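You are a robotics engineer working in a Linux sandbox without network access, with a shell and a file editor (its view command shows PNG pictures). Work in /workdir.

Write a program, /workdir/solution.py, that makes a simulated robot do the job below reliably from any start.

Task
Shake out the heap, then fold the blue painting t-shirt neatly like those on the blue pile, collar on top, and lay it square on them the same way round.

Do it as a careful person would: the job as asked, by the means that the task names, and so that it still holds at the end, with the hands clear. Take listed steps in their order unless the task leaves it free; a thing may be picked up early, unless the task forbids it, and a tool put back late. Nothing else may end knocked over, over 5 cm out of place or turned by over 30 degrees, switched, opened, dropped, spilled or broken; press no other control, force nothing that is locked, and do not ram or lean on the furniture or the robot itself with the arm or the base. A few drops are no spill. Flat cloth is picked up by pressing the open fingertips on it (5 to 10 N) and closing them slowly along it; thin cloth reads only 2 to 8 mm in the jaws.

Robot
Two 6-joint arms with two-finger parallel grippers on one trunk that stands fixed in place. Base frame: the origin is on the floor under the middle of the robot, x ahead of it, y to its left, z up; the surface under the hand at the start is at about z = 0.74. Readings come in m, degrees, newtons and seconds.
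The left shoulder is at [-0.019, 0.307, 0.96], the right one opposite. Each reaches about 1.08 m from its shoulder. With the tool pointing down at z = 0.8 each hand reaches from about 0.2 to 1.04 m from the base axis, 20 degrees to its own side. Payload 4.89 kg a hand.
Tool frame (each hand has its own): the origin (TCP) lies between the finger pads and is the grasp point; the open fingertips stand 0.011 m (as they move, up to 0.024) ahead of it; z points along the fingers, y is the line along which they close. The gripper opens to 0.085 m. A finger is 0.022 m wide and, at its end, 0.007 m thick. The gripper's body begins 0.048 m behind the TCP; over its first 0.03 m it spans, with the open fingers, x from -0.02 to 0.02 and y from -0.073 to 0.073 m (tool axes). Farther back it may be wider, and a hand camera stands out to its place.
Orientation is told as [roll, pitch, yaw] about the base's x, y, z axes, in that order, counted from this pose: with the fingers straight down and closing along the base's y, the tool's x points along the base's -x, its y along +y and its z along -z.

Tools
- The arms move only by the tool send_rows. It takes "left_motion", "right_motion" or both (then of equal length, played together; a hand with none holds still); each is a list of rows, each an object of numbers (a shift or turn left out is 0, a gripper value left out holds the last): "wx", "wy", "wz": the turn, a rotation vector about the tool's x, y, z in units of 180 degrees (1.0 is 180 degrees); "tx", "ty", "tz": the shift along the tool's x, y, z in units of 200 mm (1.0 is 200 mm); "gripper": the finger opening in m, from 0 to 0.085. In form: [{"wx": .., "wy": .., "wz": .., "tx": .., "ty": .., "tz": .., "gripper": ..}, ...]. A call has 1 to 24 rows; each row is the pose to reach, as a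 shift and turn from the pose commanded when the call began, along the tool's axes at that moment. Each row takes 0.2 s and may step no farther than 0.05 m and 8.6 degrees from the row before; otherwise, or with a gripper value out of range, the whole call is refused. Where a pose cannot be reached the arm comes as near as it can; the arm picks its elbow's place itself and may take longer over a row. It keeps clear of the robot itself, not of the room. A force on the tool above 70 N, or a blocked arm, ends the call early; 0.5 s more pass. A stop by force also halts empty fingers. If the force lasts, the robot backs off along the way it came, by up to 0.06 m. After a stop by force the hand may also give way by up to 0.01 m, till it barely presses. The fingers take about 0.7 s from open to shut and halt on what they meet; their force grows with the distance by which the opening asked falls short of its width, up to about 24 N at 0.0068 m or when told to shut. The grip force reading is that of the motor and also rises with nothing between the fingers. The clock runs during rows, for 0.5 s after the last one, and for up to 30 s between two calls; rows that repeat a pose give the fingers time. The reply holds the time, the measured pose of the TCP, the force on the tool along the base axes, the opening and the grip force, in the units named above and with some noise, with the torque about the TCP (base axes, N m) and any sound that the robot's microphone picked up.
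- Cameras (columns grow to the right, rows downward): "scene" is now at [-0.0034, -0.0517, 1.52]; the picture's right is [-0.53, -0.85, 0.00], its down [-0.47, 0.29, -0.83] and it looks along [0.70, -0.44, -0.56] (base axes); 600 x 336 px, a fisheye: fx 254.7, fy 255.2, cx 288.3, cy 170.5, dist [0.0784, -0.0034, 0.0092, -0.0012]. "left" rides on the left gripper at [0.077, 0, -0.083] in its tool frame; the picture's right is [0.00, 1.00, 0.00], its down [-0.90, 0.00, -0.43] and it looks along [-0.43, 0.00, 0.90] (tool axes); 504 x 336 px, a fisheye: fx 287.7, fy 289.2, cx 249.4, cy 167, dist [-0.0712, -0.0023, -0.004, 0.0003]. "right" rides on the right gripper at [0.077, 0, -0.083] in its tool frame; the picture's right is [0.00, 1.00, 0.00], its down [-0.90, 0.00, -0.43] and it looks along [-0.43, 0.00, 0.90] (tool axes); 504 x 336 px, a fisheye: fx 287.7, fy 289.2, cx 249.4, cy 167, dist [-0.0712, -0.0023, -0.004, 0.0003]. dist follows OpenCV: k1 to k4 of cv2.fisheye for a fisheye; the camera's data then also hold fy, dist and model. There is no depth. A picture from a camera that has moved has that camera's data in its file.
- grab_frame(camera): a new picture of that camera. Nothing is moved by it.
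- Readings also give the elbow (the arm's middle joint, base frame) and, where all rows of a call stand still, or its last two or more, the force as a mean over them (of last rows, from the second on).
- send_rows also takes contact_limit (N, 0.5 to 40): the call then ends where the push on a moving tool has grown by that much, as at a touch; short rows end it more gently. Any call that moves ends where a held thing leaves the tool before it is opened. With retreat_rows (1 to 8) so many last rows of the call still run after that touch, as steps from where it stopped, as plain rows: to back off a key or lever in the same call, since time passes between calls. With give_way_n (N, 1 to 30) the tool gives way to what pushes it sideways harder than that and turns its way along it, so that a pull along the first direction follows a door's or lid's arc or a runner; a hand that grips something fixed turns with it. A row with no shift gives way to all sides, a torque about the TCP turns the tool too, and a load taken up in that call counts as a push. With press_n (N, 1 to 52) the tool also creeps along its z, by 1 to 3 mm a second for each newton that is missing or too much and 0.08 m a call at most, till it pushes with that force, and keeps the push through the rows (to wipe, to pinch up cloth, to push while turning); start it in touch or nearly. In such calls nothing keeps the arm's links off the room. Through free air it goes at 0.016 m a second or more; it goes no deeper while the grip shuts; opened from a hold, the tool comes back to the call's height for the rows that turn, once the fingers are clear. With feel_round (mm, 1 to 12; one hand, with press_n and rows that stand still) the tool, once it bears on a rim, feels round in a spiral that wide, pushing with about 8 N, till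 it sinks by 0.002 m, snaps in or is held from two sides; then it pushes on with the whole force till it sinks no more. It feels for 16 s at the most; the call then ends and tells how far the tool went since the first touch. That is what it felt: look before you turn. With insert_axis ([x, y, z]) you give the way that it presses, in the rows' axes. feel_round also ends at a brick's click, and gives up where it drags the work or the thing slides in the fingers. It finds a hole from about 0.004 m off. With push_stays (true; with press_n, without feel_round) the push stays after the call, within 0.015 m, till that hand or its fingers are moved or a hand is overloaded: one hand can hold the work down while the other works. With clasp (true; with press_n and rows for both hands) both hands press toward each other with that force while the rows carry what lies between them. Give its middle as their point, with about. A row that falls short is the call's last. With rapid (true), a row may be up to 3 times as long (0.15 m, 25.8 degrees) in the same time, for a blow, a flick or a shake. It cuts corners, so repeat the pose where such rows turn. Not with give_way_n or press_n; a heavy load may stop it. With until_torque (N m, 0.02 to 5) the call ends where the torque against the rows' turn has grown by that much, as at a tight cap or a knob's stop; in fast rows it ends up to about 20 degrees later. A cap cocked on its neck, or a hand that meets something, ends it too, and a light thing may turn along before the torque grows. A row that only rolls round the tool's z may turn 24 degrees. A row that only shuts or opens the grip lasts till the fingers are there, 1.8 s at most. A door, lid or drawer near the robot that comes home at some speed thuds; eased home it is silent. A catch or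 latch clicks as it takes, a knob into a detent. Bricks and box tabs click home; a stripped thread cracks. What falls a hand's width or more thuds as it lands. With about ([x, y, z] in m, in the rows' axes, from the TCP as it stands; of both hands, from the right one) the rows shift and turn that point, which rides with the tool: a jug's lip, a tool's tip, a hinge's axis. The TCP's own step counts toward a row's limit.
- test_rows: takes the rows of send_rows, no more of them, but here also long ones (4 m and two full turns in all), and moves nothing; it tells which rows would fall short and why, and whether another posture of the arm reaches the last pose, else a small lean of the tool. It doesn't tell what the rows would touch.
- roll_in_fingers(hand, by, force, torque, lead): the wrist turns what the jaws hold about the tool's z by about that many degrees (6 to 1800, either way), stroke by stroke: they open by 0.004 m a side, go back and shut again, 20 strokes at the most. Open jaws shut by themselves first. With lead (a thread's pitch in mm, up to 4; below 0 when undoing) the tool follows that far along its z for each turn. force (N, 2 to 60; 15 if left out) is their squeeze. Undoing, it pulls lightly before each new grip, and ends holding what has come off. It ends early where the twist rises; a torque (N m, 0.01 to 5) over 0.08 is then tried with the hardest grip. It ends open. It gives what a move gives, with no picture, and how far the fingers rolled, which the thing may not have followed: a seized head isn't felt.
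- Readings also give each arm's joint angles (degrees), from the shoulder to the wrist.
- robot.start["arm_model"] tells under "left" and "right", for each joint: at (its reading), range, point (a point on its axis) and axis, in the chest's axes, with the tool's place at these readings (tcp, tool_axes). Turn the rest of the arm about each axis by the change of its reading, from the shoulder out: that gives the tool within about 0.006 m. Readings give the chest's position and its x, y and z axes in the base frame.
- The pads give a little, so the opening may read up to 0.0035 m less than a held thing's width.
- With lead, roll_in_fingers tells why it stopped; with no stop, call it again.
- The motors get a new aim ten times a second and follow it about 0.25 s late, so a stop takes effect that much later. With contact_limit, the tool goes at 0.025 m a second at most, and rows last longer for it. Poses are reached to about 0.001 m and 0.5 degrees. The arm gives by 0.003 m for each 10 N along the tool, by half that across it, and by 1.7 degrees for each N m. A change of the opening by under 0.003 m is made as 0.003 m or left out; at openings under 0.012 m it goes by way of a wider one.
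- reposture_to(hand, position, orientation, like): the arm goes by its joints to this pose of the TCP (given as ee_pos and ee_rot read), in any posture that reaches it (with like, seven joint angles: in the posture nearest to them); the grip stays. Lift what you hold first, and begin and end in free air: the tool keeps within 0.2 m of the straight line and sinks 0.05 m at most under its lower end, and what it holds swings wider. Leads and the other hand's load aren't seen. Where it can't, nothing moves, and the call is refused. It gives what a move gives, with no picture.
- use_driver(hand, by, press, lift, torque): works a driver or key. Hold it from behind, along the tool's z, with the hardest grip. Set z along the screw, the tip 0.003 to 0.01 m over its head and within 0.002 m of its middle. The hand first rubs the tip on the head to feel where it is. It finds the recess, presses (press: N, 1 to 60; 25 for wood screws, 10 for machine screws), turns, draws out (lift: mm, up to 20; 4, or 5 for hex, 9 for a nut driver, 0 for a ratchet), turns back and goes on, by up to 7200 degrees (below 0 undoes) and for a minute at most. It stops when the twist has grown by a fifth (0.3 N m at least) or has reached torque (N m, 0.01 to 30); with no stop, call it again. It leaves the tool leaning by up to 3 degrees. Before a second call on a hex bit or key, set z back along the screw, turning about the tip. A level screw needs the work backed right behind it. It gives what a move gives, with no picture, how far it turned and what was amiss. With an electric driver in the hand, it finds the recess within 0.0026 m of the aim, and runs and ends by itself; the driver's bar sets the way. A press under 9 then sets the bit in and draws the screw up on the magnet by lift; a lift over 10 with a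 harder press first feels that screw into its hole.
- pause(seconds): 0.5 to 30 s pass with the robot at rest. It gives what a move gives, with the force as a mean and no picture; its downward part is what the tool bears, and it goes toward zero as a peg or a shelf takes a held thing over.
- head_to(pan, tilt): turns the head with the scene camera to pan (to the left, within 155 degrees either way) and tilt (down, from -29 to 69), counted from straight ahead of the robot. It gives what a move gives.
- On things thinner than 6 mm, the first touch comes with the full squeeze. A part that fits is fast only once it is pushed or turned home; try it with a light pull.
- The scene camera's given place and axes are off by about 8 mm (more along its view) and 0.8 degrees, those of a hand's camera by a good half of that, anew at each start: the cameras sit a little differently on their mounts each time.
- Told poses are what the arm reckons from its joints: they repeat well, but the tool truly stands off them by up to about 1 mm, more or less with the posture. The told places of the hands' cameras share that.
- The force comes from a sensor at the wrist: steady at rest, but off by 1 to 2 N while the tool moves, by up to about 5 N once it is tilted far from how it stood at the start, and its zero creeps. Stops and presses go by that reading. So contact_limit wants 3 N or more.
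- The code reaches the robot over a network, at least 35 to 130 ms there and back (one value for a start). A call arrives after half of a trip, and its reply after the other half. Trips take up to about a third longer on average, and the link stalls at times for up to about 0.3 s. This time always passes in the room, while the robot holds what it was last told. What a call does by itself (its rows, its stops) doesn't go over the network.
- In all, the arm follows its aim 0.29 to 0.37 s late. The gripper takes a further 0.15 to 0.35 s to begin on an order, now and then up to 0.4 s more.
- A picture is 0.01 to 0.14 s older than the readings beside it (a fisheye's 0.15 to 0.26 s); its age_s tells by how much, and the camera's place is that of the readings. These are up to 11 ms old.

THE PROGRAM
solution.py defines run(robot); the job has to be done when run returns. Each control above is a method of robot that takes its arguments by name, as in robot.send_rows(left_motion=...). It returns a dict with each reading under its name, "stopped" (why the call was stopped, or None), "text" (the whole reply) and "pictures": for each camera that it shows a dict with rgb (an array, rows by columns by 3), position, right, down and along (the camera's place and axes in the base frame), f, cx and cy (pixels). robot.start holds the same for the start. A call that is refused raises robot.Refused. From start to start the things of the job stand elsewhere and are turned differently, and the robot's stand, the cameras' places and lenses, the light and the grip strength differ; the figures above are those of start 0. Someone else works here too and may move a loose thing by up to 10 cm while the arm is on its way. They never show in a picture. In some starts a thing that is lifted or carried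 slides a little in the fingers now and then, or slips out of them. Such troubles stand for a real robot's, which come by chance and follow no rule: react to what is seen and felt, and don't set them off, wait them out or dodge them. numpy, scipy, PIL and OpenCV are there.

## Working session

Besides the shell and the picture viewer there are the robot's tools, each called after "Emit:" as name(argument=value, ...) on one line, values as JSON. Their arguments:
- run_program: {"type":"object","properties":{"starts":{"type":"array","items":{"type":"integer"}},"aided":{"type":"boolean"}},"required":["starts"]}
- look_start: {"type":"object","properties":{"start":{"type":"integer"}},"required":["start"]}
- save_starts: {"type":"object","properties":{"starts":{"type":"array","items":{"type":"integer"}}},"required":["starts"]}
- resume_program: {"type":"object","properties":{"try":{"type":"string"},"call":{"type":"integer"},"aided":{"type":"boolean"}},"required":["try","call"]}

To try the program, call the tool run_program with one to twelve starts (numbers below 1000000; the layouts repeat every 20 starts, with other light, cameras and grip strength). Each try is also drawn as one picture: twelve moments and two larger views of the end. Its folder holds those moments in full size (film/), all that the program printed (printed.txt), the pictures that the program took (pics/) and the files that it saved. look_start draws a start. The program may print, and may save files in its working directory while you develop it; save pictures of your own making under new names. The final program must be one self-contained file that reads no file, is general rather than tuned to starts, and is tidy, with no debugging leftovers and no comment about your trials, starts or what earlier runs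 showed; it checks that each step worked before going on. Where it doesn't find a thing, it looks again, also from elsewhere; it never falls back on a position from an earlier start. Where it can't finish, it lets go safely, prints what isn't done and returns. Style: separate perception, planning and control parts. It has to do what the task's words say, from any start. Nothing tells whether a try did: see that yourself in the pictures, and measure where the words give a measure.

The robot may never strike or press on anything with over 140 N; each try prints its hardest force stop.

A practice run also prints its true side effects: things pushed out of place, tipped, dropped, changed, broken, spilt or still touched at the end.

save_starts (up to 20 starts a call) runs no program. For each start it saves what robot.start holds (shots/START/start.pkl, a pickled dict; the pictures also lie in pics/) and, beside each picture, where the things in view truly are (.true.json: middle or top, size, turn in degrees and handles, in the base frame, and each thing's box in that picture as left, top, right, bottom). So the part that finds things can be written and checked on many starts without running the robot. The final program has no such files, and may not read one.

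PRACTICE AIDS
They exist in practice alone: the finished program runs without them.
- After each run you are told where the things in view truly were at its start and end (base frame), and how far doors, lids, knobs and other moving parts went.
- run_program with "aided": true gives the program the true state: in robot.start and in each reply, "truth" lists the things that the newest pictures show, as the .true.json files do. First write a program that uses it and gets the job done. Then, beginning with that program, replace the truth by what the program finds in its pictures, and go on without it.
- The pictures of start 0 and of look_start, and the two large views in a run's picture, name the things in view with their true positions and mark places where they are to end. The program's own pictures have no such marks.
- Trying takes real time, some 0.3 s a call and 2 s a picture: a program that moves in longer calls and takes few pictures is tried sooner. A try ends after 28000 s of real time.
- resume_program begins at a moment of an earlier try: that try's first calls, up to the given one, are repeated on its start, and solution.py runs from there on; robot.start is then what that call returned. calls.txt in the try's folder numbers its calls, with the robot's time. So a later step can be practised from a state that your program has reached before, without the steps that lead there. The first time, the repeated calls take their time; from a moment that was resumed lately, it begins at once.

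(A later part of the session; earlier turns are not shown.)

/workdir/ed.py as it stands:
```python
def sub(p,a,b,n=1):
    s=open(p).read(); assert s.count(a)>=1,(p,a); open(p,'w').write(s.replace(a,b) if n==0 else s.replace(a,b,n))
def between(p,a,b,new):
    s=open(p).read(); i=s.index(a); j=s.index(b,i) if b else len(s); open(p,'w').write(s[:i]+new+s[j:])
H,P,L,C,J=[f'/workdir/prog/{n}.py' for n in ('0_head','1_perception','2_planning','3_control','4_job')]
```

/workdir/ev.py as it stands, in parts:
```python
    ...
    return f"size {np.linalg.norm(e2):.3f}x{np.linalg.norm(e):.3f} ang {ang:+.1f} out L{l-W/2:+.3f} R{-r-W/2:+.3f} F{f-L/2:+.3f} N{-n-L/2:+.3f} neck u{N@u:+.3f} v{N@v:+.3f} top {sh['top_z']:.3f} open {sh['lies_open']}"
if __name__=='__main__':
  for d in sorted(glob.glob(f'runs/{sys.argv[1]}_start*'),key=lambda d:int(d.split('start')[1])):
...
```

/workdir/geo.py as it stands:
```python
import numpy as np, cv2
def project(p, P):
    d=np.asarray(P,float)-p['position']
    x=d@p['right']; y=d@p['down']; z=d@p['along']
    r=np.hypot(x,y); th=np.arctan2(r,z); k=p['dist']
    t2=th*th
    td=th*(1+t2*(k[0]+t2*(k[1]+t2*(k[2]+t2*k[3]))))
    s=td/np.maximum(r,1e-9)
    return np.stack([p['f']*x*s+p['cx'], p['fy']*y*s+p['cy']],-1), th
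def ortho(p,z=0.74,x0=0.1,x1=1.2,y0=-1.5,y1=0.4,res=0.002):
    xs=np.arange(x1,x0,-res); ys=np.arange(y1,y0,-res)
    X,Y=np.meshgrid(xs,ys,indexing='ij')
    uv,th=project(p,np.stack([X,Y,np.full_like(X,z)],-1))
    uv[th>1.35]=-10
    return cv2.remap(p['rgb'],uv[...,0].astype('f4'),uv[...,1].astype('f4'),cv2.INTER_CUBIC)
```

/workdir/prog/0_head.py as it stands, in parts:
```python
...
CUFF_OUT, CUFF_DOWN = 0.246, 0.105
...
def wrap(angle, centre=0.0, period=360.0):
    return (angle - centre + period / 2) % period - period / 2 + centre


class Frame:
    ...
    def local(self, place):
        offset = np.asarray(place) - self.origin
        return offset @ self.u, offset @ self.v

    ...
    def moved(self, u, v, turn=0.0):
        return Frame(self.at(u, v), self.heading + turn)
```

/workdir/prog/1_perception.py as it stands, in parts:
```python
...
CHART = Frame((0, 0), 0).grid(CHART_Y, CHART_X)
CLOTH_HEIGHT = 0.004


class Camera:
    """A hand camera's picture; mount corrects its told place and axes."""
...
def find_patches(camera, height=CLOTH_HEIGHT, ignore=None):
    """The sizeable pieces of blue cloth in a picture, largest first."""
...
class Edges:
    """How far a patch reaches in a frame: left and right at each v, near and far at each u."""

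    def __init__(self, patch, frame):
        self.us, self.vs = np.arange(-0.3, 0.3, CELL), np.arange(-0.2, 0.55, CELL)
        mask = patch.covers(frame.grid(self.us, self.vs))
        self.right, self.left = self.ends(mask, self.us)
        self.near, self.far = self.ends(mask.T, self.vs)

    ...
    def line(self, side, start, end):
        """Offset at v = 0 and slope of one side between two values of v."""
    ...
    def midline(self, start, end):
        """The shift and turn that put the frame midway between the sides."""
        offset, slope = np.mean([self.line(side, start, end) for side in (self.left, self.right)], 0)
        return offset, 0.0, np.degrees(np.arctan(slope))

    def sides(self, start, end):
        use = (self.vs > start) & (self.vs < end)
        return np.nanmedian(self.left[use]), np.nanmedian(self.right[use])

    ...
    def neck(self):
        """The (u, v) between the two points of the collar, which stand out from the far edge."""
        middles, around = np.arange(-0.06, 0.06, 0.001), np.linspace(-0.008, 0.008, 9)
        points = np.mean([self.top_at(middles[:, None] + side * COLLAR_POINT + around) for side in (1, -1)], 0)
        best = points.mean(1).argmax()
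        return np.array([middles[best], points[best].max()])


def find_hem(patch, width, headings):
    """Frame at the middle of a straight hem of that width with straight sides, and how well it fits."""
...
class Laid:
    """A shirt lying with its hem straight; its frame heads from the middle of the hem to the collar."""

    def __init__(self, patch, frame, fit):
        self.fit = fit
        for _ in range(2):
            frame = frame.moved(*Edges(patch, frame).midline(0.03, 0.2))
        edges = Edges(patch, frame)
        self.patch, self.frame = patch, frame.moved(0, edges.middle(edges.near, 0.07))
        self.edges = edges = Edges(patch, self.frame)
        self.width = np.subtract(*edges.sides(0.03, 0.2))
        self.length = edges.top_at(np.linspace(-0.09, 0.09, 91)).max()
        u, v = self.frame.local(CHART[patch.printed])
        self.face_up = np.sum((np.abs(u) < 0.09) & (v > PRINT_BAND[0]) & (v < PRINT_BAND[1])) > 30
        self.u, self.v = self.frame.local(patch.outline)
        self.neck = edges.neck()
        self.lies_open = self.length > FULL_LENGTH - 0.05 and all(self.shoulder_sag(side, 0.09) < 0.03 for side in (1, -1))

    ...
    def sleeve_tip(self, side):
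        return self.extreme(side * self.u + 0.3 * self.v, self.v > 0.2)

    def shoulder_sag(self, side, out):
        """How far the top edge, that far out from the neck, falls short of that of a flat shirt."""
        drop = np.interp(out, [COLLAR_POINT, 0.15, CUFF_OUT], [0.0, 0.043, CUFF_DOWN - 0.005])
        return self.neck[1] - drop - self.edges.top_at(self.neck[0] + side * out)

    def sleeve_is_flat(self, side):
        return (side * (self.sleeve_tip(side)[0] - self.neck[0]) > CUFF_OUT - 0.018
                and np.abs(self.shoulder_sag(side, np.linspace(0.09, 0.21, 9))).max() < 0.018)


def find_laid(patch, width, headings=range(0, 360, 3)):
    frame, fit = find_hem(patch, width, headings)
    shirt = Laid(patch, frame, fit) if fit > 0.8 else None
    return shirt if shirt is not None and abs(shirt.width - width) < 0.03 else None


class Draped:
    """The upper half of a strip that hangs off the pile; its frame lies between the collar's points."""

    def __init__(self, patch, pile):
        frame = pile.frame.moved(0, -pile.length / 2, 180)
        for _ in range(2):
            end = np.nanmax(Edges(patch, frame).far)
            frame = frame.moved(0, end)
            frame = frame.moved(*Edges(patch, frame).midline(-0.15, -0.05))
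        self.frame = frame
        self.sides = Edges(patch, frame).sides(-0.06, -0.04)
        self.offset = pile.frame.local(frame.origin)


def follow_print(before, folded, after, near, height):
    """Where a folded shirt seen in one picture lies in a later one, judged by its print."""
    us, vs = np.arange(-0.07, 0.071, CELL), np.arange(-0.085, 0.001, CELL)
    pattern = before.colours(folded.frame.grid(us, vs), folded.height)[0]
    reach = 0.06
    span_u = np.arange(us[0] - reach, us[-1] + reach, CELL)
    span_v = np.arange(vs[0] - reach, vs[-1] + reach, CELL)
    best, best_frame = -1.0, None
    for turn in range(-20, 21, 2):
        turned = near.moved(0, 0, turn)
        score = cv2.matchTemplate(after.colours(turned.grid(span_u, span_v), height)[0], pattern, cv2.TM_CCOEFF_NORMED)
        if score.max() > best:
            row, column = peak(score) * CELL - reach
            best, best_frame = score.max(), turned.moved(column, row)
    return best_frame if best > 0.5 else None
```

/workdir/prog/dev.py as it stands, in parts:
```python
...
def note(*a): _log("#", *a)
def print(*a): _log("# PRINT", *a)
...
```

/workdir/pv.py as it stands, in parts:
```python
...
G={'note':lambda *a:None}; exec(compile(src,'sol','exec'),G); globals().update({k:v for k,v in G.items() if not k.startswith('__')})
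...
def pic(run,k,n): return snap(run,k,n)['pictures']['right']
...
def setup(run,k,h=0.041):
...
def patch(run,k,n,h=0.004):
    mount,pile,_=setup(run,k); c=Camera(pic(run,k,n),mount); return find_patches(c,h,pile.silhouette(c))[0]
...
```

View /workdir/view/s.png

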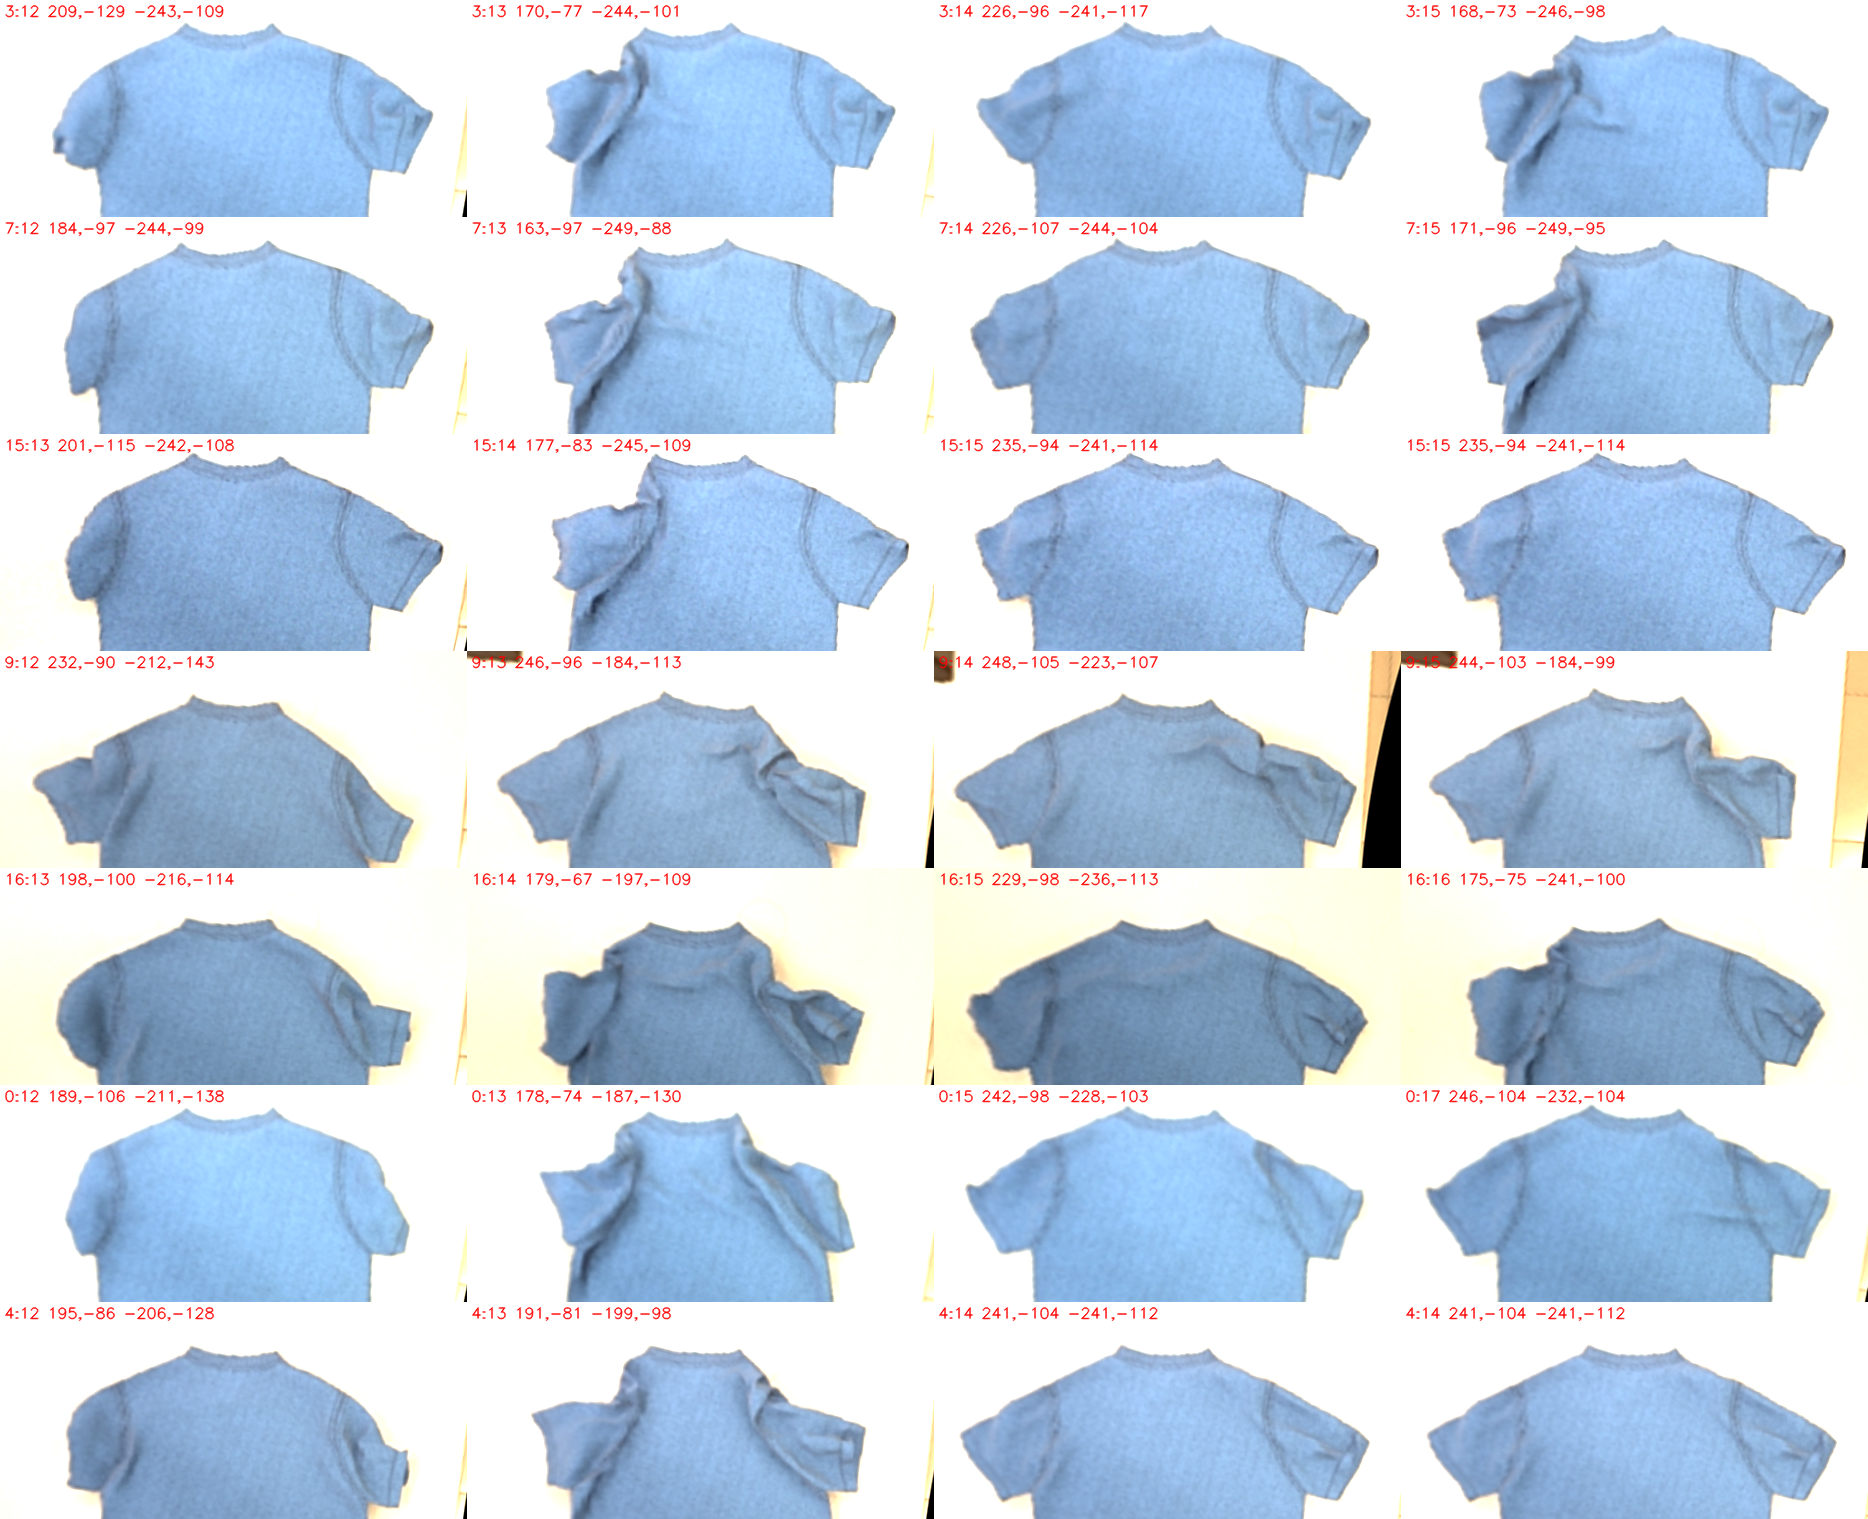

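```bash
cd /workdir && python ov.py 5 0.0018 0.66 0.744 018 4:19,20,21,22,23 0:8,10,11 9:10,11 && grep -n "pinch" runs/018_start4/log.txt | tail -22 | cut -c1-260
```

```text
125:[163.9s/1093] c88 fold_near_side/spread_sleeves/carry/pinch 3 stop: None r: [0.7535, -0.6253, 0.7664] [0.3, -0.2, -83.8] F[-1.0, 0.1, 6.3] g0.0016 25.8
135:[172.6s/1131] c94 fold_near_side/carry/pinch/touch_down/move 7 stop: None l: [0.3984, -0.3732, 0.8243] [0.1, 0.7, -83.5] F[0.3, -1.2, 0.7] g0.0304 0.1 r: [0.356, -0.6561, 0.8282] [0.2, 0.1, -83.3] F[-0.6, -0.6, -0.6] g0.0304 0.1
136:[173.9s/1136] c95 fold_near_side/carry/pinch/touch_down/go 3 stop: None l: [0.4037, -0.375, 0.7679] [0.0, -0.3, -83.5] F[0.1, -0.9, 2.6] g0.0304 0.4 r: [0.3577, -0.6529, 0.767] [-0.5, -0.3, -83.3] F[-0.6, -0.6, 0.3] g0.0304 0.0
137:[180.1s/1202] c96 fold_near_side/carry/pinch 3 stop: None l: [0.4038, -0.3754, 0.7679] [0.0, -0.4, -83.5] F[0.6, 0.4, 6.4] g0.004 25.8 r: [0.3579, -0.6533, 0.7665] [-0.2, -0.5, -83.2] F[-0.6, 0.4, 5.6] g0.0032 9.6
147:[192.8s/1276] c102 fold_far_side/carry/pinch/touch_down/move 7 stop: None l: [0.6781, -0.3272, 0.8256] [5.8, -15.0, -80.8] F[0.2, -0.2, -0.5] g0.0296 0.0 r: [0.8045, -0.5966, 0.8265] [-0.2, 0.0, -80.0] F[-0.5, -0.4, -0.8] g0.03 0.1
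148:[194.2s/1281] c103 fold_far_side/carry/pinch/touch_down/go 3 stop: None l: [0.6851, -0.3275, 0.7706] [0.1, -19.6, -80.1] F[-0.4, 0.1, 1.6] g0.0296 0.1 r: [0.8052, -0.597, 0.767] [0.1, -0.1, -80.0] F[-0.2, -0.3, 0.6] g0.03 0.0
149:[196.8s/1303] c104 fold_far_side/carry/pinch 3 stop: None l: [0.6851, -0.3293, 0.7695] [0.2, -19.7, -80.1] F[-1.6, 1.1, 5.8] g0.002 25.7 r: [0.8055, -0.5976, 0.7665] [0.2, -0.2, -80.0] F[-1.2, 0.4, 5.6] g0.0024 25.7
171:[227.2s/1496] c119 drape/pinch/touch_down/move/go 7 stop: None l: [0.7509, -0.2901, 0.8289] [6.0, -23.8, -86.2] F[-0.6, 0.1, 0.0] g0.03 0.1 r: [0.7604, -0.4482, 0.8284] [0.3, -12.0, 94.9] F[-0.2, -0.2, 0.2] g0.0304 0.0
172:[228.6s/1503] c120 drape/pinch/touch_down/go 3 stop: None l: [0.7531, -0.2893, 0.771] [-0.1, -29.6, -85.4] F[-0.6, 0.2, 2.8] g0.03 0.4 r: [0.7607, -0.4475, 0.7712] [-0.3, -11.8, 94.5] F[-0.7, -0.2, 4.0] g0.0304 0.6
173:[231.0s/1527] c121 drape/pinch 3 stop: None l: [0.7526, -0.2908, 0.7699] [0.0, -29.8, -85.5] F[-1.3, 0.6, 5.2] g0.002 25.8 r: [0.7611, -0.448, 0.771] [-0.3, -11.8, 94.5] F[-1.7, -0.7, 6.1] g0.0016 25.4
187:[245.0s/1601] c129 open_out/shake_out/pinch/touch_down/move 7 stop: None l: [0.5548, -0.3063, 0.8934] [-0.3, 0.1, -137.8] F[0.7, 0.4, 0.0] g0.03 0.0 r: [0.3943, -0.4569, 0.8961] [0.0, 0.0, 42.3] F[-0.4, 0.0, -0.1] g0.0304 0.0
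188:[246.6s/1610] c130 open_out/shake_out/pinch/touch_down/go 4 stop: None l: [0.5599, -0.307, 0.7687] [0.4, -0.1, -137.7] F[1.2, -0.7, 5.5] g0.0304 0.4 r: [0.3954, -0.4575, 0.7678] [-0.2, 0.0, 42.3] F[-0.5, -0.2, 5.4] g0.0308 0.2
189:[252.8s/1696] c131 open_out/shake_out/pinch 3 stop: None l: [0.5597, -0.3072, 0.7688] [0.0, -0.2, -137.7] F[-0.7, 0.7, 5.9] g0.006 9.3 r: [0.3952, -0.4572, 0.7685] [-0.5, -0.3, 42.2] F[0.2, -0.5, 5.7] g0.0036 5.9
207:[278.8s/2051] c143 open_out/carry/pinch/touch_down/move 5 stop: None r: [0.6997, -0.3927, 0.8251] [0.2, 0.2, 64.0] F[0.3, -0.9, -0.1] g0.03 0.1
208:[280.2s/2062] c144 open_out/carry/pinch/touch_down/go 3 stop: None r: [0.7011, -0.3937, 0.769] [-0.5, 0.0, 63.5] F[-1.4, -0.5, 6.8] g0.0304 0.8
209:[286.4s/2145] c145 open_out/carry/pinch 3 stop: None r: [0.7007, -0.3933, 0.7687] [-0.5, -0.5, 63.4] F[0.3, -1.0, 5.1] g0.0036 7.2
218:[296.2s/2187] c151 open_out/shake_out/pinch/touch_down/move 6 stop: None l: [0.6039, -0.2537, 0.897] [0.3, -0.1, -90.3] F[-0.1, 1.1, 0.6] g0.0304 0.1 r: [0.6014, -0.4405, 0.8963] [0.0, 0.2, 89.4] F[-0.8, 0.1, -0.7] g0.03 0.1
219:[297.8s/2197] c152 open_out/shake_out/pinch/touch_down/go 4 stop: None l: [0.6028, -0.254, 0.7702] [0.2, 0.0, -90.7] F[0.5, -0.6, 9.3] g0.0308 1.1 r: [0.602, -0.4396, 0.7684] [-0.3, 0.1, 89.4] F[-0.7, -0.6, 8.1] g0.0304 0.4
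220:[304.0s/2362] c153 open_out/shake_out/pinch 3 stop: None l: [0.6027, -0.2535, 0.7734] [0.0, -0.3, -90.4] F[-0.3, -0.9, 6.4] g0.0028 25.9 r: [0.6021, -0.4393, 0.7678] [-0.1, -0.4, 89.5] F[0.2, -0.6, 5.9] g0.0028 7.5
238:[331.8s/2854] c165 open_out/shake_out/pinch/touch_down/move 8 stop: None l: [0.5481, -0.4498, 0.9002] [-7.1, -25.2, -36.9] F[-1.3, 0.7, 0.3] g0.0304 0.2 r: [0.7823, -0.5345, 0.8958] [0.2, 0.0, -18.7] F[-0.8, -0.2, -0.1] g0.03 0.0
239:[333.6s/2866] c166 open_out/shake_out/pinch/touch_down/go 4 stop: None l: [0.5466, -0.4523, 0.7685] [-0.2, -26.4, -38.4] F[-0.3, 0.8, 0.7] g0.0304 0.2 r: [0.7814, -0.5347, 0.7673] [0.2, 0.2, -18.3] F[-0.8, -0.1, 1.6] g0.0304 0.4
240:[339.8s/2954] c167 open_out/shake_out/pinch 3 stop: None l: [0.5481, -0.4538, 0.7681] [0.0, -26.6, -38.3] F[0.5, 2.1, 6.5] g0.0036 8.9 r: [0.7817, -0.5344, 0.7674] [0.3, -0.1, -18.3] F[-1.4, 0.0, 5.7] g0.004 7.7
```

View /workdir/view/s.png

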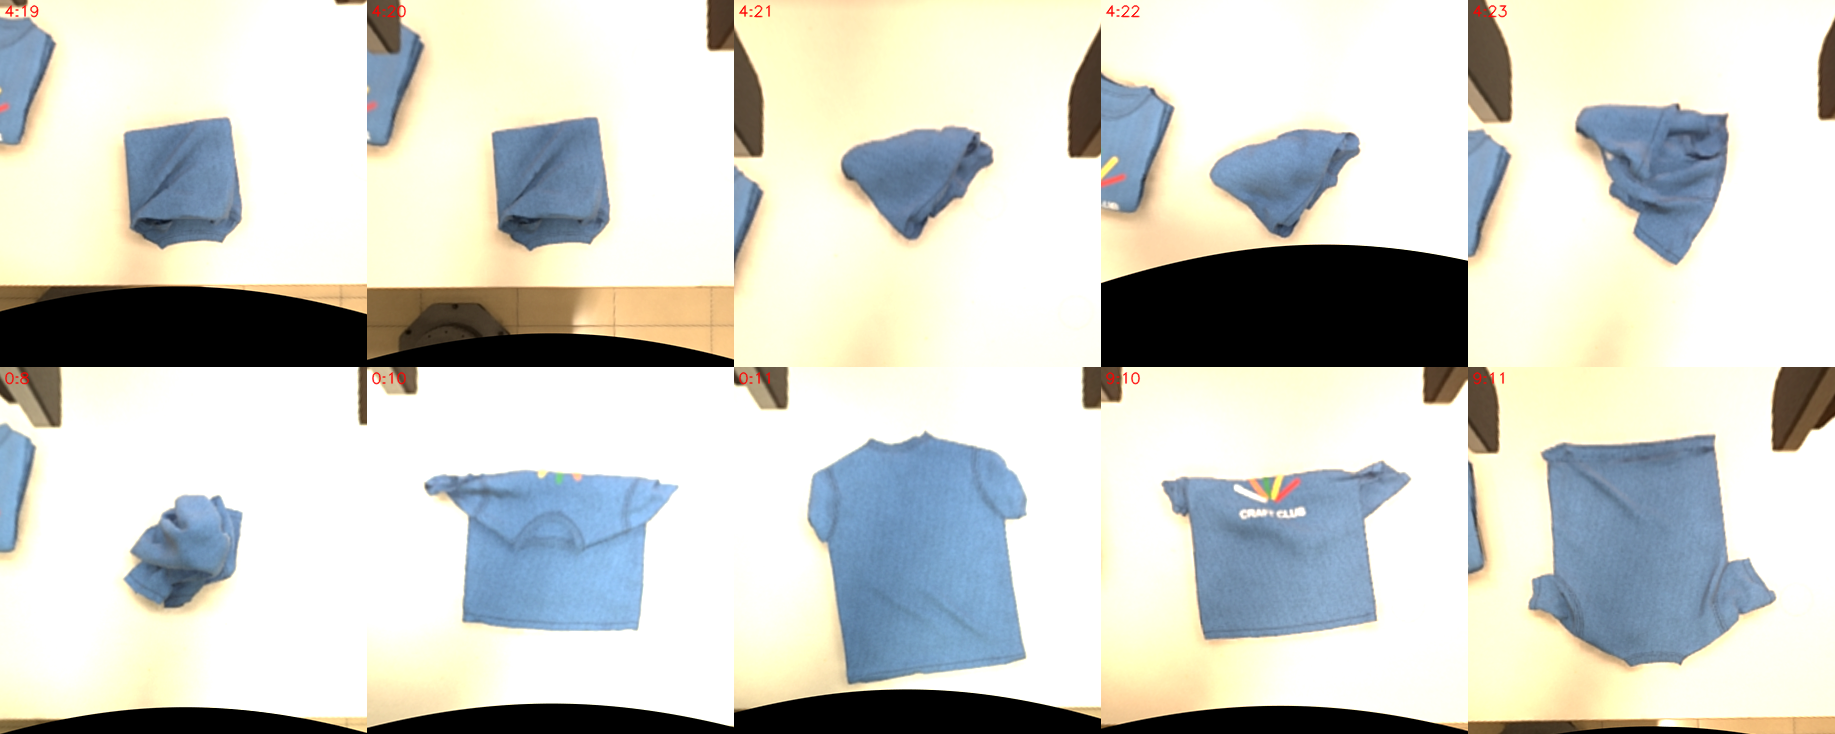

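```bash
cd /workdir && grep -A4 "c121 " runs/018_start4/log.txt | cut -c1-260; python - <<'E'
import re,glob,collections
# gap histories during each hold
c=collections.Counter(); 
for f in sorted(glob.glob('/workdir/runs/01[678]_start*/log.txt')):
    cur=None
    for l in open(f):
        m=re.match(r'\[([\d.]+)s/\d+\] c(\d+) (\S*)',l)
        if not m: continue
        p=m.group(3).split('/'); g=dict(re.findall(r' ([lr]): .*? g(-?[\d.]+)',l))
        if p[-1] in('pinch','gather'): cur=(f[14:26],m.group(3),{h:[v] for h,v in g.items()})
        elif cur:
            if 'release' in p:
                for h,v in cur[2].items():
                    v=[round(float(x)*1000,1) for x in v]
                    if min(v)<1.7: print(cur[0],cur[1],h,v)
                    c[cur[1].split('/')[0]]+=1
                cur=None
            else:
                for h,v in g.items():
                    if h in cur[2]: cur[2][h].append(v)
print(c)
E
```

```text
[231.0s/1527] c121 drape/pinch 3 stop: None l: [0.7526, -0.2908, 0.7699] [0.0, -29.8, -85.5] F[-1.3, 0.6, 5.2] g0.002 25.8 r: [0.7611, -0.448, 0.771] [-0.3, -11.8, 94.5] F[-1.7, -0.7, 6.1] g0.0016 25.4
[235.2s/1563] c122 drape/go 16 stop: None l: [0.3865, -0.3265, 0.7753] [-0.1, -11.7, -85.4] F[0.5, -0.1, 1.7] g0.002 25.7 r: [0.398, -0.4782, 0.776] [0.0, -12.2, 94.9] F[-0.5, -0.6, 0.4] g0.0008 25.3
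# PRINT Trying again: the cloth is not in the fingers
[236.7s/1579] c123 put_down/release 1 stop: None l: [0.3864, -0.3265, 0.7753] [-0.1, -11.7, -85.4] F[0.1, 0.1, 0.3] g0.03 0.1 r: [0.398, -0.4782, 0.7759] [0.0, -12.2, 94.9] F[-0.6, -0.7, 0.2] g0.03 0.1
[237.9s/1589] c124 put_down/release/draw_back/move/go 2 stop: None l: [0.385, -0.3161, 0.8232] [-0.1, -11.7, -85.4] F[-0.3, -0.4, 0.0] g0.03 0.2 r: [0.3989, -0.4889, 0.8241] [0.0, -12.2, 94.9] F[-0.6, -0.7, -0.6] g0.03 0.2
017_start0/l open_out/shake_out/pinch l [0.0]
017_start0/l fold_far_side/carry/pinch l [0.0]
017_start0/l fold_far_side/carry/pinch r [1.5]
017_start1/l spread_sleeves/carry/pinch r [0.4]
017_start13/ spread_sleeves/carry/pinch r [1.6, 0.0]
017_start15/ drape/pinch l [1.6, 1.6, 1.6, 1.6]
017_start16/ open_out/shake_out/pinch l [4.1, 3.5, 3.5, 3.5, 2.7, 1.6, 1.6, 1.6]
017_start17/ drape/pinch l [2.0, 2.0, 1.5, 1.5]
017_start3/l drape/pinch l [0.0]
017_start7/l fold_far_side/carry/pinch r [0.0]
017_start7/l drape/pinch l [1.6, 1.6, 1.6, 1.6]
017_start8/l spread_sleeves/carry/pinch r [0.0]
017_start8/l spread_sleeves/carry/pinch r [0.0]
017_start9/l drape/pinch l [1.6, 1.6, 1.6, 1.6]
017_start9/l drape/pinch r [1.6, 1.6, 1.6, 1.6]
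018_start13/ fold_near_side/spread_sleeves/carry/pinch r [1.6, 1.6]
018_start13/ drape/pinch l [1.6, 1.6, 1.6, 1.6, 1.6]
018_start17/ fold_near_side/spread_sleeves/carry/pinch r [1.2, 0.9]
018_start17/ fold_near_side/spread_sleeves/carry/pinch r [0.0]
018_start4/l fold_near_side/spread_sleeves/carry/pinch r [1.6, 1.6]
018_start4/l fold_far_side/carry/pinch l [2.0, 1.6]
018_start4/l drape/pinch r [1.6, 0.8]
018_start6/l drape/pinch l [0.0]
Counter({'open_out': 109, 'fold_near_side': 90, 'fold_far_side': 44, 'drape': 44, 'fold_onto_pile': 34, 'spread_sleeves': 25, 'stack': 1})
```

```bash
cd /workdir && cat > feat.py <<'E'
import sys,re
from pv import *
def steps(run,k):
    """(snap, next note) pairs"""
    out=[];n=0;L=open(f'/workdir/runs/{run}_start{k}/log.txt').read().split('\n')
    for l in L:
        if l.startswith('   snap'): n=int(l.split()[1])
        elif l.startswith('# ') : out.append((n,l[2:]))
    return out
if __name__=='__main__':
  for run,ks in (('018',(0,3,4,6,7,8,9,13,15,16,17)),('017',(0,3,6,7,8,9,15))):
    for k in ks:
        mount,pile,seen=setup(run,k)
        for n,l in steps(run,k):
            if l.startswith('laid ['):
                v=[float(x) for x in re.findall(r'-?[\d.]+',l)]; w=v[4]
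                p=patch(run,k,n); s=find_laid(p,w,v[3]+np.arange(-21,22,3))
                if s is None: continue
                e=s.edges; use=(e.vs>0.02)&(e.vs<s.length-0.055)
                f=lambda a:' '.join('%3.0f'%(1000*x) for x in np.ravel(a))
                if w>0.29 and 'S' in sys.argv[1] and run=='018':
                    print(run,k,n,'FLAT',' | '.join('tip %s sag %s'%(f((s.sleeve_tip(side)-s.neck)*[side,1]),f(s.shoulder_sag(side,np.array([.08,.1,.125,.15,.175,.2])))) for side in (1,-1)),'neck',f(s.neck))
                elif 0.21<w<0.29 and 'H' in sys.argv[1]:
                    o,sl=e.line(e.right,0.03,s.length-0.07); r=e.right[use]-o-sl*e.vs[use]
                    print(run,k,n,'HALF w',f(w),'res',f([r.min(),r.max()]),'slope',f(sl),'neck-crease',f(s.neck[0]-o-sl*s.neck[1]),'tip',f(s.sleeve_tip(1)-s.neck),'hem',f([np.nanmin(e.near[abs(e.us)<0.1]),np.nanmax(e.near[abs(e.us)<0.1])]))
                elif w<0.21 and 'T' in sys.argv[1]:
                    print(run,k,n,'STRIP w',f(w),'L',f([e.left[use].min(),e.left[use].max()]),'R',f([-e.right[use].max(),-e.right[use].min()]),'neck',f(s.neck),'len',f(s.length),'hem',f([np.nanmin(e.near[abs(e.us)<0.075]),np.nanmax(e.near[abs(e.us)<0.075])]))
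E
python feat.py SHT | sort -s -k4,4
```

```text
018 0 12 FLAT tip 189 -106 sag   1  -0  -0   1   8 558 | tip 211 -138 sag   4   1  -0   0   2  40 neck   5 431
018 0 15 FLAT tip 242 -98 sag  -3  -4  -3  -7  -4  -4 | tip 228 -103 sag  10  13  15  22  12  11 neck  -3 433
018 0 17 FLAT tip 245 -105 sag  -0  -3  -2  -5  -5  -3 | tip 232 -103 sag  10  15  12  19   8   5 neck   2 433
018 0 19 FLAT tip 245 -111 sag   3   2   3  -0   2   4 | tip 238 -100 sag   3   4   6   6   7   0 neck   4 436
018 3 12 FLAT tip 209 -129 sag   5   4   5   8  11  37 | tip 243 -109 sag   5   2   1  -2  -1   0 neck   7 432
018 3 14 FLAT tip 226 -95 sag   2  -1   1   3   0   9 | tip 241 -119 sag   6   5   4   3   6   7 neck   0 431
018 3 16 FLAT tip 224 -90 sag   4   1   6   7  -2   9 | tip 241 -118 sag   6   5   3   3   4   7 neck   0 431
018 3 18 FLAT tip 241 -101 sag   2  -1   1   1  -6  -7 | tip 241 -119 sag   6   5   4   3   5   7 neck   0 431
018 4 12 FLAT tip 193 -86 sag   2  -1   1   1   1 528 | tip 207 -127 sag  10   9  13  17  38  45 neck   2 401
018 4 14 FLAT tip 242 -105 sag   2   1   4   5   2   5 | tip 240 -109 sag   8   7   7   9   7   5 neck   4 405
018 6 12 FLAT tip 186 -118 sag   4   3   2   3  24 554 | tip 242 -113 sag   4   1  -0  -1  -1   3 neck   6 427
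018 6 14 FLAT tip 219 -94 sag   3  -0  -1   2  -4  12 | tip 240 -119 sag   7   6   5   4   5   8 neck   0 430
018 6 16 FLAT tip 234 -102 sag   2  -1  -2   1  -2   0 | tip 241 -119 sag   6   4   4   3   4   8 neck   1 429
018 7 12 FLAT tip 185 -97 sag   5   6   7  10  10 557 | tip 244 -101 sag   1  -0  -3  -6  -6  -4 neck   8 430
018 7 14 FLAT tip 226 -103 sag   3  -2   3   6  -1  -2 | tip 244 -109 sag   5   2  -0  -2  -2   0 neck   2 432
018 7 16 FLAT tip 234 -107 sag   2  -1   4   9  12  11 | tip 244 -108 sag   4   3  -0   1   0   1 neck   2 433
018 7 18 FLAT tip 238 -116 sag   2  -1   3   7   6   9 | tip 245 -105 sag   4   3  -0  -1  -3  -1 neck   6 435
018 8 13 FLAT tip 196 -111 sag   1  -0  -0   2   6  46 | tip 227 -116 sag   3   2  -1  -2  -2   8 neck   4 432
018 8 16 FLAT tip 215 -96 sag   1   2   2   4   6   6 | tip 231 -117 sag   9  10  13  18  17  16 neck   0 428
018 8 18 FLAT tip 232 -103 sag  -0  -1   1  -1  -2  -1 | tip 233 -116 sag   8   9  10  15  16  15 neck  -2 435
018 8 20 FLAT tip 237 -72 sag -16 -17 -20 -25 -29 -31 | tip 179 -95 sag  24  31  30  33  30 536 neck -18 409
018 9 12 FLAT tip 231 -89 sag  -1  -0   1   0   9  -2 | tip 213 -144 sag  13  18  26  36  53  60 neck   2 398
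018 9 14 FLAT tip 248 -106 sag  -0  -1  -1  -1  -3  -3 | tip 223 -107 sag  12  13  22  17  10  11 neck   2 401
018 9 16 FLAT tip 245 -108 sag   5   4   4   4   4   2 | tip 227 -96 sag   7   6   8   4   2  -2 neck   4 404
018 9 18 FLAT tip 236 -113 sag   5   4   6   6   8   8 | tip 242 -103 sag   5   4   4   0  -1  -6 neck  10 402
018 13 12 FLAT tip 194 -88 sag  -0  -3  -4  -7  -3 556 | tip 188 -127 sag  12  19  34  75  62 556 neck  -2 429
018 13 15 FLAT tip 241 -97 sag  -2  -3  -4  -3  -6   1 | tip 213 -120 sag  12  15  26  31  43  39 neck  -2 421
018 13 17 FLAT tip 252 -94 sag  -4  -6  -8  -9 -13  -9 | tip 216 -126 sag  10  10  12  23  37  40 neck  -7 424
018 13 19 FLAT tip 251 -67 sag  -9 -14 -19 -22 -30 -28 | tip 171 -103 sag  11  26  50  52 552 537 neck -18 410
018 15 13 FLAT tip 200 -116 sag   2   1   2   3  10  35 | tip 243 -107 sag   6   5   5   5   4   5 neck  -2 433
018 15 15 FLAT tip 234 -94 sag  -1  -2  -3  -2  -7  -2 | tip 241 -114 sag   7   8   8  10   8  12 neck  -8 432
018 16 13 FLAT tip 199 -100 sag   4   5   4   3   5  25 | tip 215 -117 sag   8  11  17  27  44  35 neck   6 395
018 16 15 FLAT tip 228 -99 sag   6   3   5   5   2   7 | tip 237 -112 sag   4   5   3   1   1   1 neck   6 395
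018 16 17 FLAT tip 232 -101 sag   4   5   5   6   1   9 | tip 239 -110 sag   3   2   1   1  -1   1 neck   7 394
018 16 19 FLAT tip 243 -101 sag   2   3   3   3  -3  -5 | tip 233 -120 sag   6   7   8   9   9  11 neck  -2 403
018 17 11 FLAT tip 189 -99 sag   4   3   4   4   6 562 | tip 212 -129 sag   4   3   2   1   2  40 neck   3 435
018 17 12 FLAT tip 150 -60 sag   7  14  16  10 554 539 | tip 202 -98 sag  23  18  11  14  20  20 neck  26 412
018 17 14 FLAT tip 168 -118 sag   5   5  13  52 560 545 | tip 210 -91 sag   3   9  13   4  11   8 neck  15 418
018 17 16 FLAT tip 152 -126 sag  17  20  30  86 540 525 | tip 232 -79 sag  -7 -12 -12 -16 -22  -8 neck  50 398
018 0 20 HALF w 246 res  -9   2 slope  12 neck-crease  83 tip 245 -104 hem  -5   1
018 3 19 HALF w 250 res  -4   8 slope  36 neck-crease  92 tip 237 -113 hem  -3   3
018 4 15 HALF w 238 res  -3   7 slope  26 neck-crease  76 tip 246 -107 hem -17   3
018 6 17 HALF w 250 res  -3   7 slope  12 neck-crease  95 tip 231 -105 hem  -1   3
018 7 19 HALF w 242 res  -2   2 slope   0 neck-crease  87 tip 237 -113 hem  -1   3
018 8 21 HALF w 246 res  -7  10 slope -37 neck-crease 109 tip 232 -99 hem  -5   9
018 9 19 HALF w 242 res  -2   2 slope   0 neck-crease  77 tip 250 -100 hem -17   9
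018 13 20 HALF w 270 res  -5  36 slope  37 neck-crease 117 tip 241 -111 hem  -7   7
018 15 16 HALF w 246 res  -3   7 slope  12 neck-crease  87 tip 236 -104 hem  -1   3
018 16 20 HALF w 238 res  -4  10 slope   0 neck-crease  91 tip 239 -109 hem  -1   7
018 17 17 HALF w 218 res  -4   6 slope 120 neck-crease  84 tip 160 -137 hem -29  11
017 0 17 HALF w 242 res  -8   3 slope  12 neck-crease  74 tip 238 -109 hem  -1   5
017 0 18 HALF w 242 res  -5   3 slope  12 neck-crease  79 tip 239 -117 hem  -3   3
017 3 14 HALF w 242 res  -6   2 slope   0 neck-crease  78 tip 211 -77 hem  -7   5
017 6 13 HALF w 242 res  -4   4 slope   0 neck-crease  91 tip 219 -99 hem  -1   3
017 7 14 HALF w 244 res  -4   5 slope  24 neck-crease  78 tip 205 -66 hem  -7   7
017 7 15 HALF w 242 res  -3   6 slope  24 neck-crease  79 tip 192 -96 hem  -7   5
017 8 17 HALF w 242 res  -4   7 slope  36 neck-crease  73 tip 227 -106 hem  -3   1
017 9 13 HALF w 250 res  -2   6 slope   0 neck-crease 101 tip 243 -117 hem  -3   7
017 15 14 HALF w 238 res  -4   4 slope  12 neck-crease  72 tip 227 -82 hem  -5   5
018 0 21 STRIP w 174 L  85  93 R  85  89 neck   4 437 len 437 hem  -5   3
018 0 23 STRIP w 174 L  85  89 R  85  95 neck   0 438 len 439 hem  -7   1
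018 3 20 STRIP w 176 L  83 103 R  77  89 neck  18 434 len 435 hem  -3   1
018 3 22 STRIP w 174 L  83  95 R  79  89 neck  10 436 len 439 hem  -5   1
018 4 16 STRIP w 186 L  91  99 R  75  97 neck   6 412 len 413 hem -11   3
018 4 18 STRIP w 186 L  89  95 R  85  95 neck  -6 417 len 417 hem -17   3
018 4 19 STRIP w 194 L  93 101 R  95  99 neck   4 215 len 215 hem  -5   5
018 6 18 STRIP w 182 L  83  99 R  83  93 neck   8 436 len 437 hem  -1   3
018 6 20 STRIP w 182 L  83  93 R  83  95 neck   2 435 len 439 hem  -7   1
018 6 21 STRIP w 182 L  83  95 R  85  95 neck   6 430 len 433 hem  -5   5
018 7 20 STRIP w 180 L  87  93 R  81  91 neck   8 438 len 439 hem  -3   3
018 7 22 STRIP w 178 L  87  91 R  83  93 neck   4 440 len 441 hem  -7   3
018 8 22 STRIP w 190 L  91 109 R  83  99 neck  32 427 len 429 hem -13  11
018 8 24 STRIP w 190 L  89 103 R  87  99 neck  27 433 len 433 hem -15  11
018 9 20 STRIP w 180 L  87  93 R  83  93 neck  -6 414 len 415 hem  -9  15
018 9 22 STRIP w 178 L  79  91 R  89  93 neck -12 413 len 417 hem -13  11
018 13 21 STRIP w 180 L  81 113 R  45  93 neck  44 429 len 431 hem  -7   7
018 13 23 STRIP w 180 L  83 101 R  53  95 neck  31 432 len 433 hem -11  23
018 15 17 STRIP w 178 L  87  97 R  79  91 neck  12 437 len 439 hem  -5   3
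018 15 19 STRIP w 178 L  87  93 R  81  91 neck  10 441 len 441 hem  -7   3
018 16 21 STRIP w 192 L  87  99 R  83  97 neck  12 411 len 415 hem  -3  11
018 16 23 STRIP w 190 L  87  97 R  85  97 neck  10 415 len 419 hem  -3   9
018 17 18 STRIP w 192 L  91 129 R  89  99 neck  -8 406 len 407 hem -27  15
018 17 20 STRIP w 190 L  87 103 R  89 109 neck -26 410 len 417 hem -29  17
017 0 19 STRIP w 180 L  85  91 R  83  89 neck  -4 438 len 439 hem  -5   1
017 0 21 STRIP w 178 L  85  89 R  83  89 neck  -6 440 len 441 hem  -3   5
017 3 15 STRIP w 182 L  85  97 R  85  93 neck  -6 437 len 439 hem  -5   3
017 3 17 STRIP w 182 L  81  93 R  85 101 neck -16 438 len 443 hem  -9   5
017 3 18 STRIP w 182 L  85  93 R  83  97 neck -12 433 len 437 hem  -7   7
017 6 14 STRIP w 182 L  89  93 R  85  93 neck   6 438 len 439 hem  -5   3
017 6 17 STRIP w 182 L  87  93 R  87  93 neck   4 438 len 439 hem  -7   3
017 7 16 STRIP w 186 L  89  93 R  81  93 neck   0 437 len 439 hem  -5   1
017 7 18 STRIP w 182 L  83  93 R  85  93 neck  -4 439 len 441 hem -11   3
017 8 18 STRIP w 186 L  89  99 R  79  95 neck   0 437 len 439 hem  -3   1
017 8 20 STRIP w 184 L  87  93 R  87  93 neck -10 440 len 441 hem  -5   3
017 9 14 STRIP w 184 L  89  95 R  73  93 neck  24 434 len 437 hem  -7   5
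017 9 16 STRIP w 182 L  85  93 R  75  91 neck  26 432 len 435 hem -13   9
017 15 15 STRIP w 182 L  89  95 R  81  93 neck  -2 434 len 435 hem  -3   3
017 15 17 STRIP w 182 L  85  91 R  85  91 neck  -7 434 len 435 hem  -5   3
```

```bash
cd /workdir && cp -r prog old/prog_018 && python - <<'E'
from ed import *
# ---- perception
sub(P,'''    def __init__(self, patch, frame, fit):
        self.fit = fit
''','''    def __init__(self, patch, frame):
''')
sub(P,"shirt = Laid(patch, frame, fit) if","shirt = Laid(patch, frame) if")
between(P,"    def sleeve_is_flat(self, side):","def find_laid",'''    def sleeve_is_flat(self, side):
        return (side * (self.sleeve_tip(side)[0] - self.neck[0]) > CUFF_OUT - 0.029
                and np.abs(self.shoulder_sag(side, np.linspace(0.08, 0.2, 13))).max() < 0.026)

    def shoulder_is_bunched(self, side):
        return self.shoulder_sag(side, np.linspace(0.08, 0.12, 5)).max() > 0.026

    def crease(self, side):
        """The u of a folded side at the hem and at the neck, or None if that side is not straight."""
        edge, vs = self.edges.left if side > 0 else self.edges.right, self.edges.vs
        offset, slope = self.edges.line(edge, 0.03, self.length - 0.07)
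        bulge = side * (edge - offset - slope * vs)[(vs > 0.02) & (vs < self.length - 0.055)]
        return np.array([offset, offset + slope * self.neck[1]]) if -0.024 < bulge.min() and bulge.max() < 0.016 else None

    def is_neat_strip(self):
        left, right = self.crease(1), self.crease(-1)
        return (left is not None and right is not None and abs(self.neck[0]) < 0.026
                and np.abs(left - right - self.width).max() < 0.02)


''')
between(P,"class Draped:","def follow_print",'''class Draped:
    """The upper half of a strip that hangs off the pile; its frame lies between the collar's points."""

    def __init__(self, patch, pile):
        frame = pile.frame.moved(0, -pile.length / 2, 180)
        for _ in range(2):
            end = np.nan_to_num(Edges(patch, frame).far, nan=-1).max()
            frame = frame.moved(0, end)
            frame = frame.moved(*Edges(patch, frame).midline(-0.15, -0.05))
        self.frame = frame
        self.sides = Edges(patch, frame).sides(-0.06, -0.04)
        u, v = pile.frame.local(frame.origin)
        self.in_line = (abs(u) < 0.045 and abs(v + 1.5 * pile.length) < 0.045
                        and abs(wrap(frame.heading - pile.frame.heading - 180)) < 12
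                        and abs(np.subtract(*self.sides) - pile.width) < 0.035)


''')
open(P,'a').write('''''')
s=open(P).read().rstrip('\n')+'''


def faults_on_pile(before, pile, after):
    """What is amiss with the shirt on top of the pile, from pictures without it and with it."""
    placed = follow_print(before, pile, after, pile.frame, pile.height + PACKAGE_THICKNESS)
    patches = find_patches(after, pile.height + PACKAGE_THICKNESS / 2)
    if placed is None or not patches:
        return ["it does not lie front up on the pile"]
    u, v = pile.frame.local(patches[0].outline)
    overhang = max(np.abs(u).max() - pile.width / 2, np.abs(v).max() - pile.length / 2)
    note("placed", pile.frame.local(placed.origin), placed.heading - pile.frame.heading, u.min(), u.max(), v.min(), v.max())
    checks = {"it is off the middle of the pile": np.abs(pile.frame.local(placed.origin)).max() > 0.024,
              "it lies askew": abs(placed.heading - pile.frame.heading) > 7,
              "it sticks out": overhang > 0.025}
    return [fault for fault, found in checks.items() if found]

'''
open(P,'w').write(s+'\n')
sub(P,"CLOTH_HEIGHT = 0.004\n","CLOTH_HEIGHT = 0.004\nPACKAGE_THICKNESS = 0.025\n")
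sub(P,"    return best_frame if best > 0.5 else None","    note('print score', best)\n    return best_frame if best > 0.5 else None")
E
cat > t1.py <<'E'
import pv
from pv import *
from feat import steps
G['note']=lambda *a: print('   ',*[np.round(x,3) if not isinstance(x,str) else x for x in a],end='')
for run,ks in (('018',(0,3,4,6,7,8,9,13,15,16,17)),('017',(0,3,6,7,8,9,15))):
    for k in ks:
        mount,pile,seen=setup(run,k); o=[]
        for n,l in steps(run,k):
            if l.startswith('laid ['):
                v=[float(x) for x in re.findall(r'-?[\d.]+',l)]; w=v[4]
                s=find_laid(patch(run,k,n),w,v[3]+np.arange(-21,22,3))
                if s is None: continue
                if w<0.21: o.append('strip%d:%s'%(n,s.is_neat_strip()))
                elif w<0.29: o.append('half%d:%s'%(n,s.crease(-1) is not None))
            if l.startswith('draped'): o.append('dr:%s'%Draped(patch(run,k,n,0.008),pile).in_line)
            if l.startswith('sleeves') and run=='018' and steps(run,k):
                try:
                    p=patch(run,k,n+1); s=Laid(p,find_hem(p,0.315,range(-130,-40,3))[0]); o.append('b%d:%d%d'%(n+1,s.shoulder_is_bunched(1),s.shoulder_is_bunched(-1)))
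                except Exception as e: pass
        print(run,k,*o)
        if k!=4: print(faults_on_pile(seen,pile,Camera(pic(run,k,-1),mount)))
E
python t1.py
```

```text
018 0 b13:11 b18:01 b20:01 half20:True strip21:True strip23:True dr:True
    print score 0.931    placed [-0.003 -0.015] 2.0 -0.093 0.094 -0.112 0.105[]
018 3 b13:10 b15:10 b19:01 half19:True strip20:True strip22:True dr:True
    print score 0.952    placed [-0.002 -0.014] -2.0 -0.095 0.101 -0.111 0.104[]
018 4 b13:11 b15:01 half15:True strip16:True strip18:True strip19:True
018 6 b13:10 b17:01 half17:True strip18:True strip20:True strip21:True dr:True
    print score 0.948    placed [ 0.001 -0.012] 0.0 -0.102 0.102 -0.109 0.108[]
018 7 b13:10 b15:10 b19:01 half19:True strip20:True strip22:True dr:True
    print score 0.927    placed [ 0.016 -0.006] 2.0 -0.092 0.103 -0.108 0.107[]
018 8 b14:10 b19:00 b21:01 half21:True strip22:False strip24:False dr:True
    print score 0.945    placed [ 0.001 -0.012] -4.0 -0.103 0.126 -0.114 0.105['it sticks out']
018 9 b13:01 b15:01 b19:01 half19:True strip20:True strip22:True dr:True
    print score 0.943    placed [ 0.003 -0.01 ] 0.0 -0.103 0.097 -0.107 0.12[]
018 13 b13:10 b18:00 b20:01 half20:False strip21:False strip23:False dr:True
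    print score 0.922    placed [-0.02  -0.018] 8.0 -0.104 0.102 -0.122 0.107['it lies askew']
018 15 b14:10 b16:01 half16:True strip17:True strip19:True dr:True
    print score 0.932    placed [ 0.003 -0.01 ] -2.0 -0.096 0.105 -0.108 0.113[]
018 16 b14:11 b16:10 b20:01 half20:True strip21:True strip23:True dr:True
    print score 0.944    placed [ 0.017 -0.014] -4.0 -0.096 0.118 -0.107 0.113['it sticks out']
018 17 b12:00 b13:01 b17:01 half17:True strip18:False strip20:True dr:False
    print score 0.919    placed [ 0.004 -0.003] 10.0 -0.148 0.108 -0.117 0.111['it lies askew', 'it sticks out']
017 0 half17:True half18:True strip19:True strip21:True dr:True
    print score 0.97    placed [-0.003 -0.004] 2.0 -0.108 0.095 -0.105 0.125[]
017 3 half14:True strip15:True strip17:True strip18:True dr:True
    print score 0.91    placed [ 0.016 -0.01 ] -2.0 -0.104 0.108 -0.115 0.114[]
017 6 half13:True strip14:True strip17:True dr:True
    print score 0.945    placed [ 0.011 -0.002] -2.0 -0.111 0.106 -0.12 0.11[]
017 7 half14:True half15:True strip16:True strip18:True dr:True
    print score 0.964    placed [ 0.012 -0.01 ] 0.0 -0.094 0.105 -0.111 0.112[]
017 8 half17:True strip18:True strip20:True dr:True
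    print score 0.933    placed [0.005 0.001] 4.0 -0.113 0.097 -0.108 0.123['it sticks out']
017 9 half13:True strip14:True strip16:False dr:True
    print score 0.908    placed [-0.016 -0.009] -2.0 -0.1 0.1 -0.1 0.114[]
017 15 half14:True strip15:True strip17:True dr:True
    print score 0.959    placed [ 0.006 -0.007] -2.0 -0.1 0.097 -0.117 0.108[]
```

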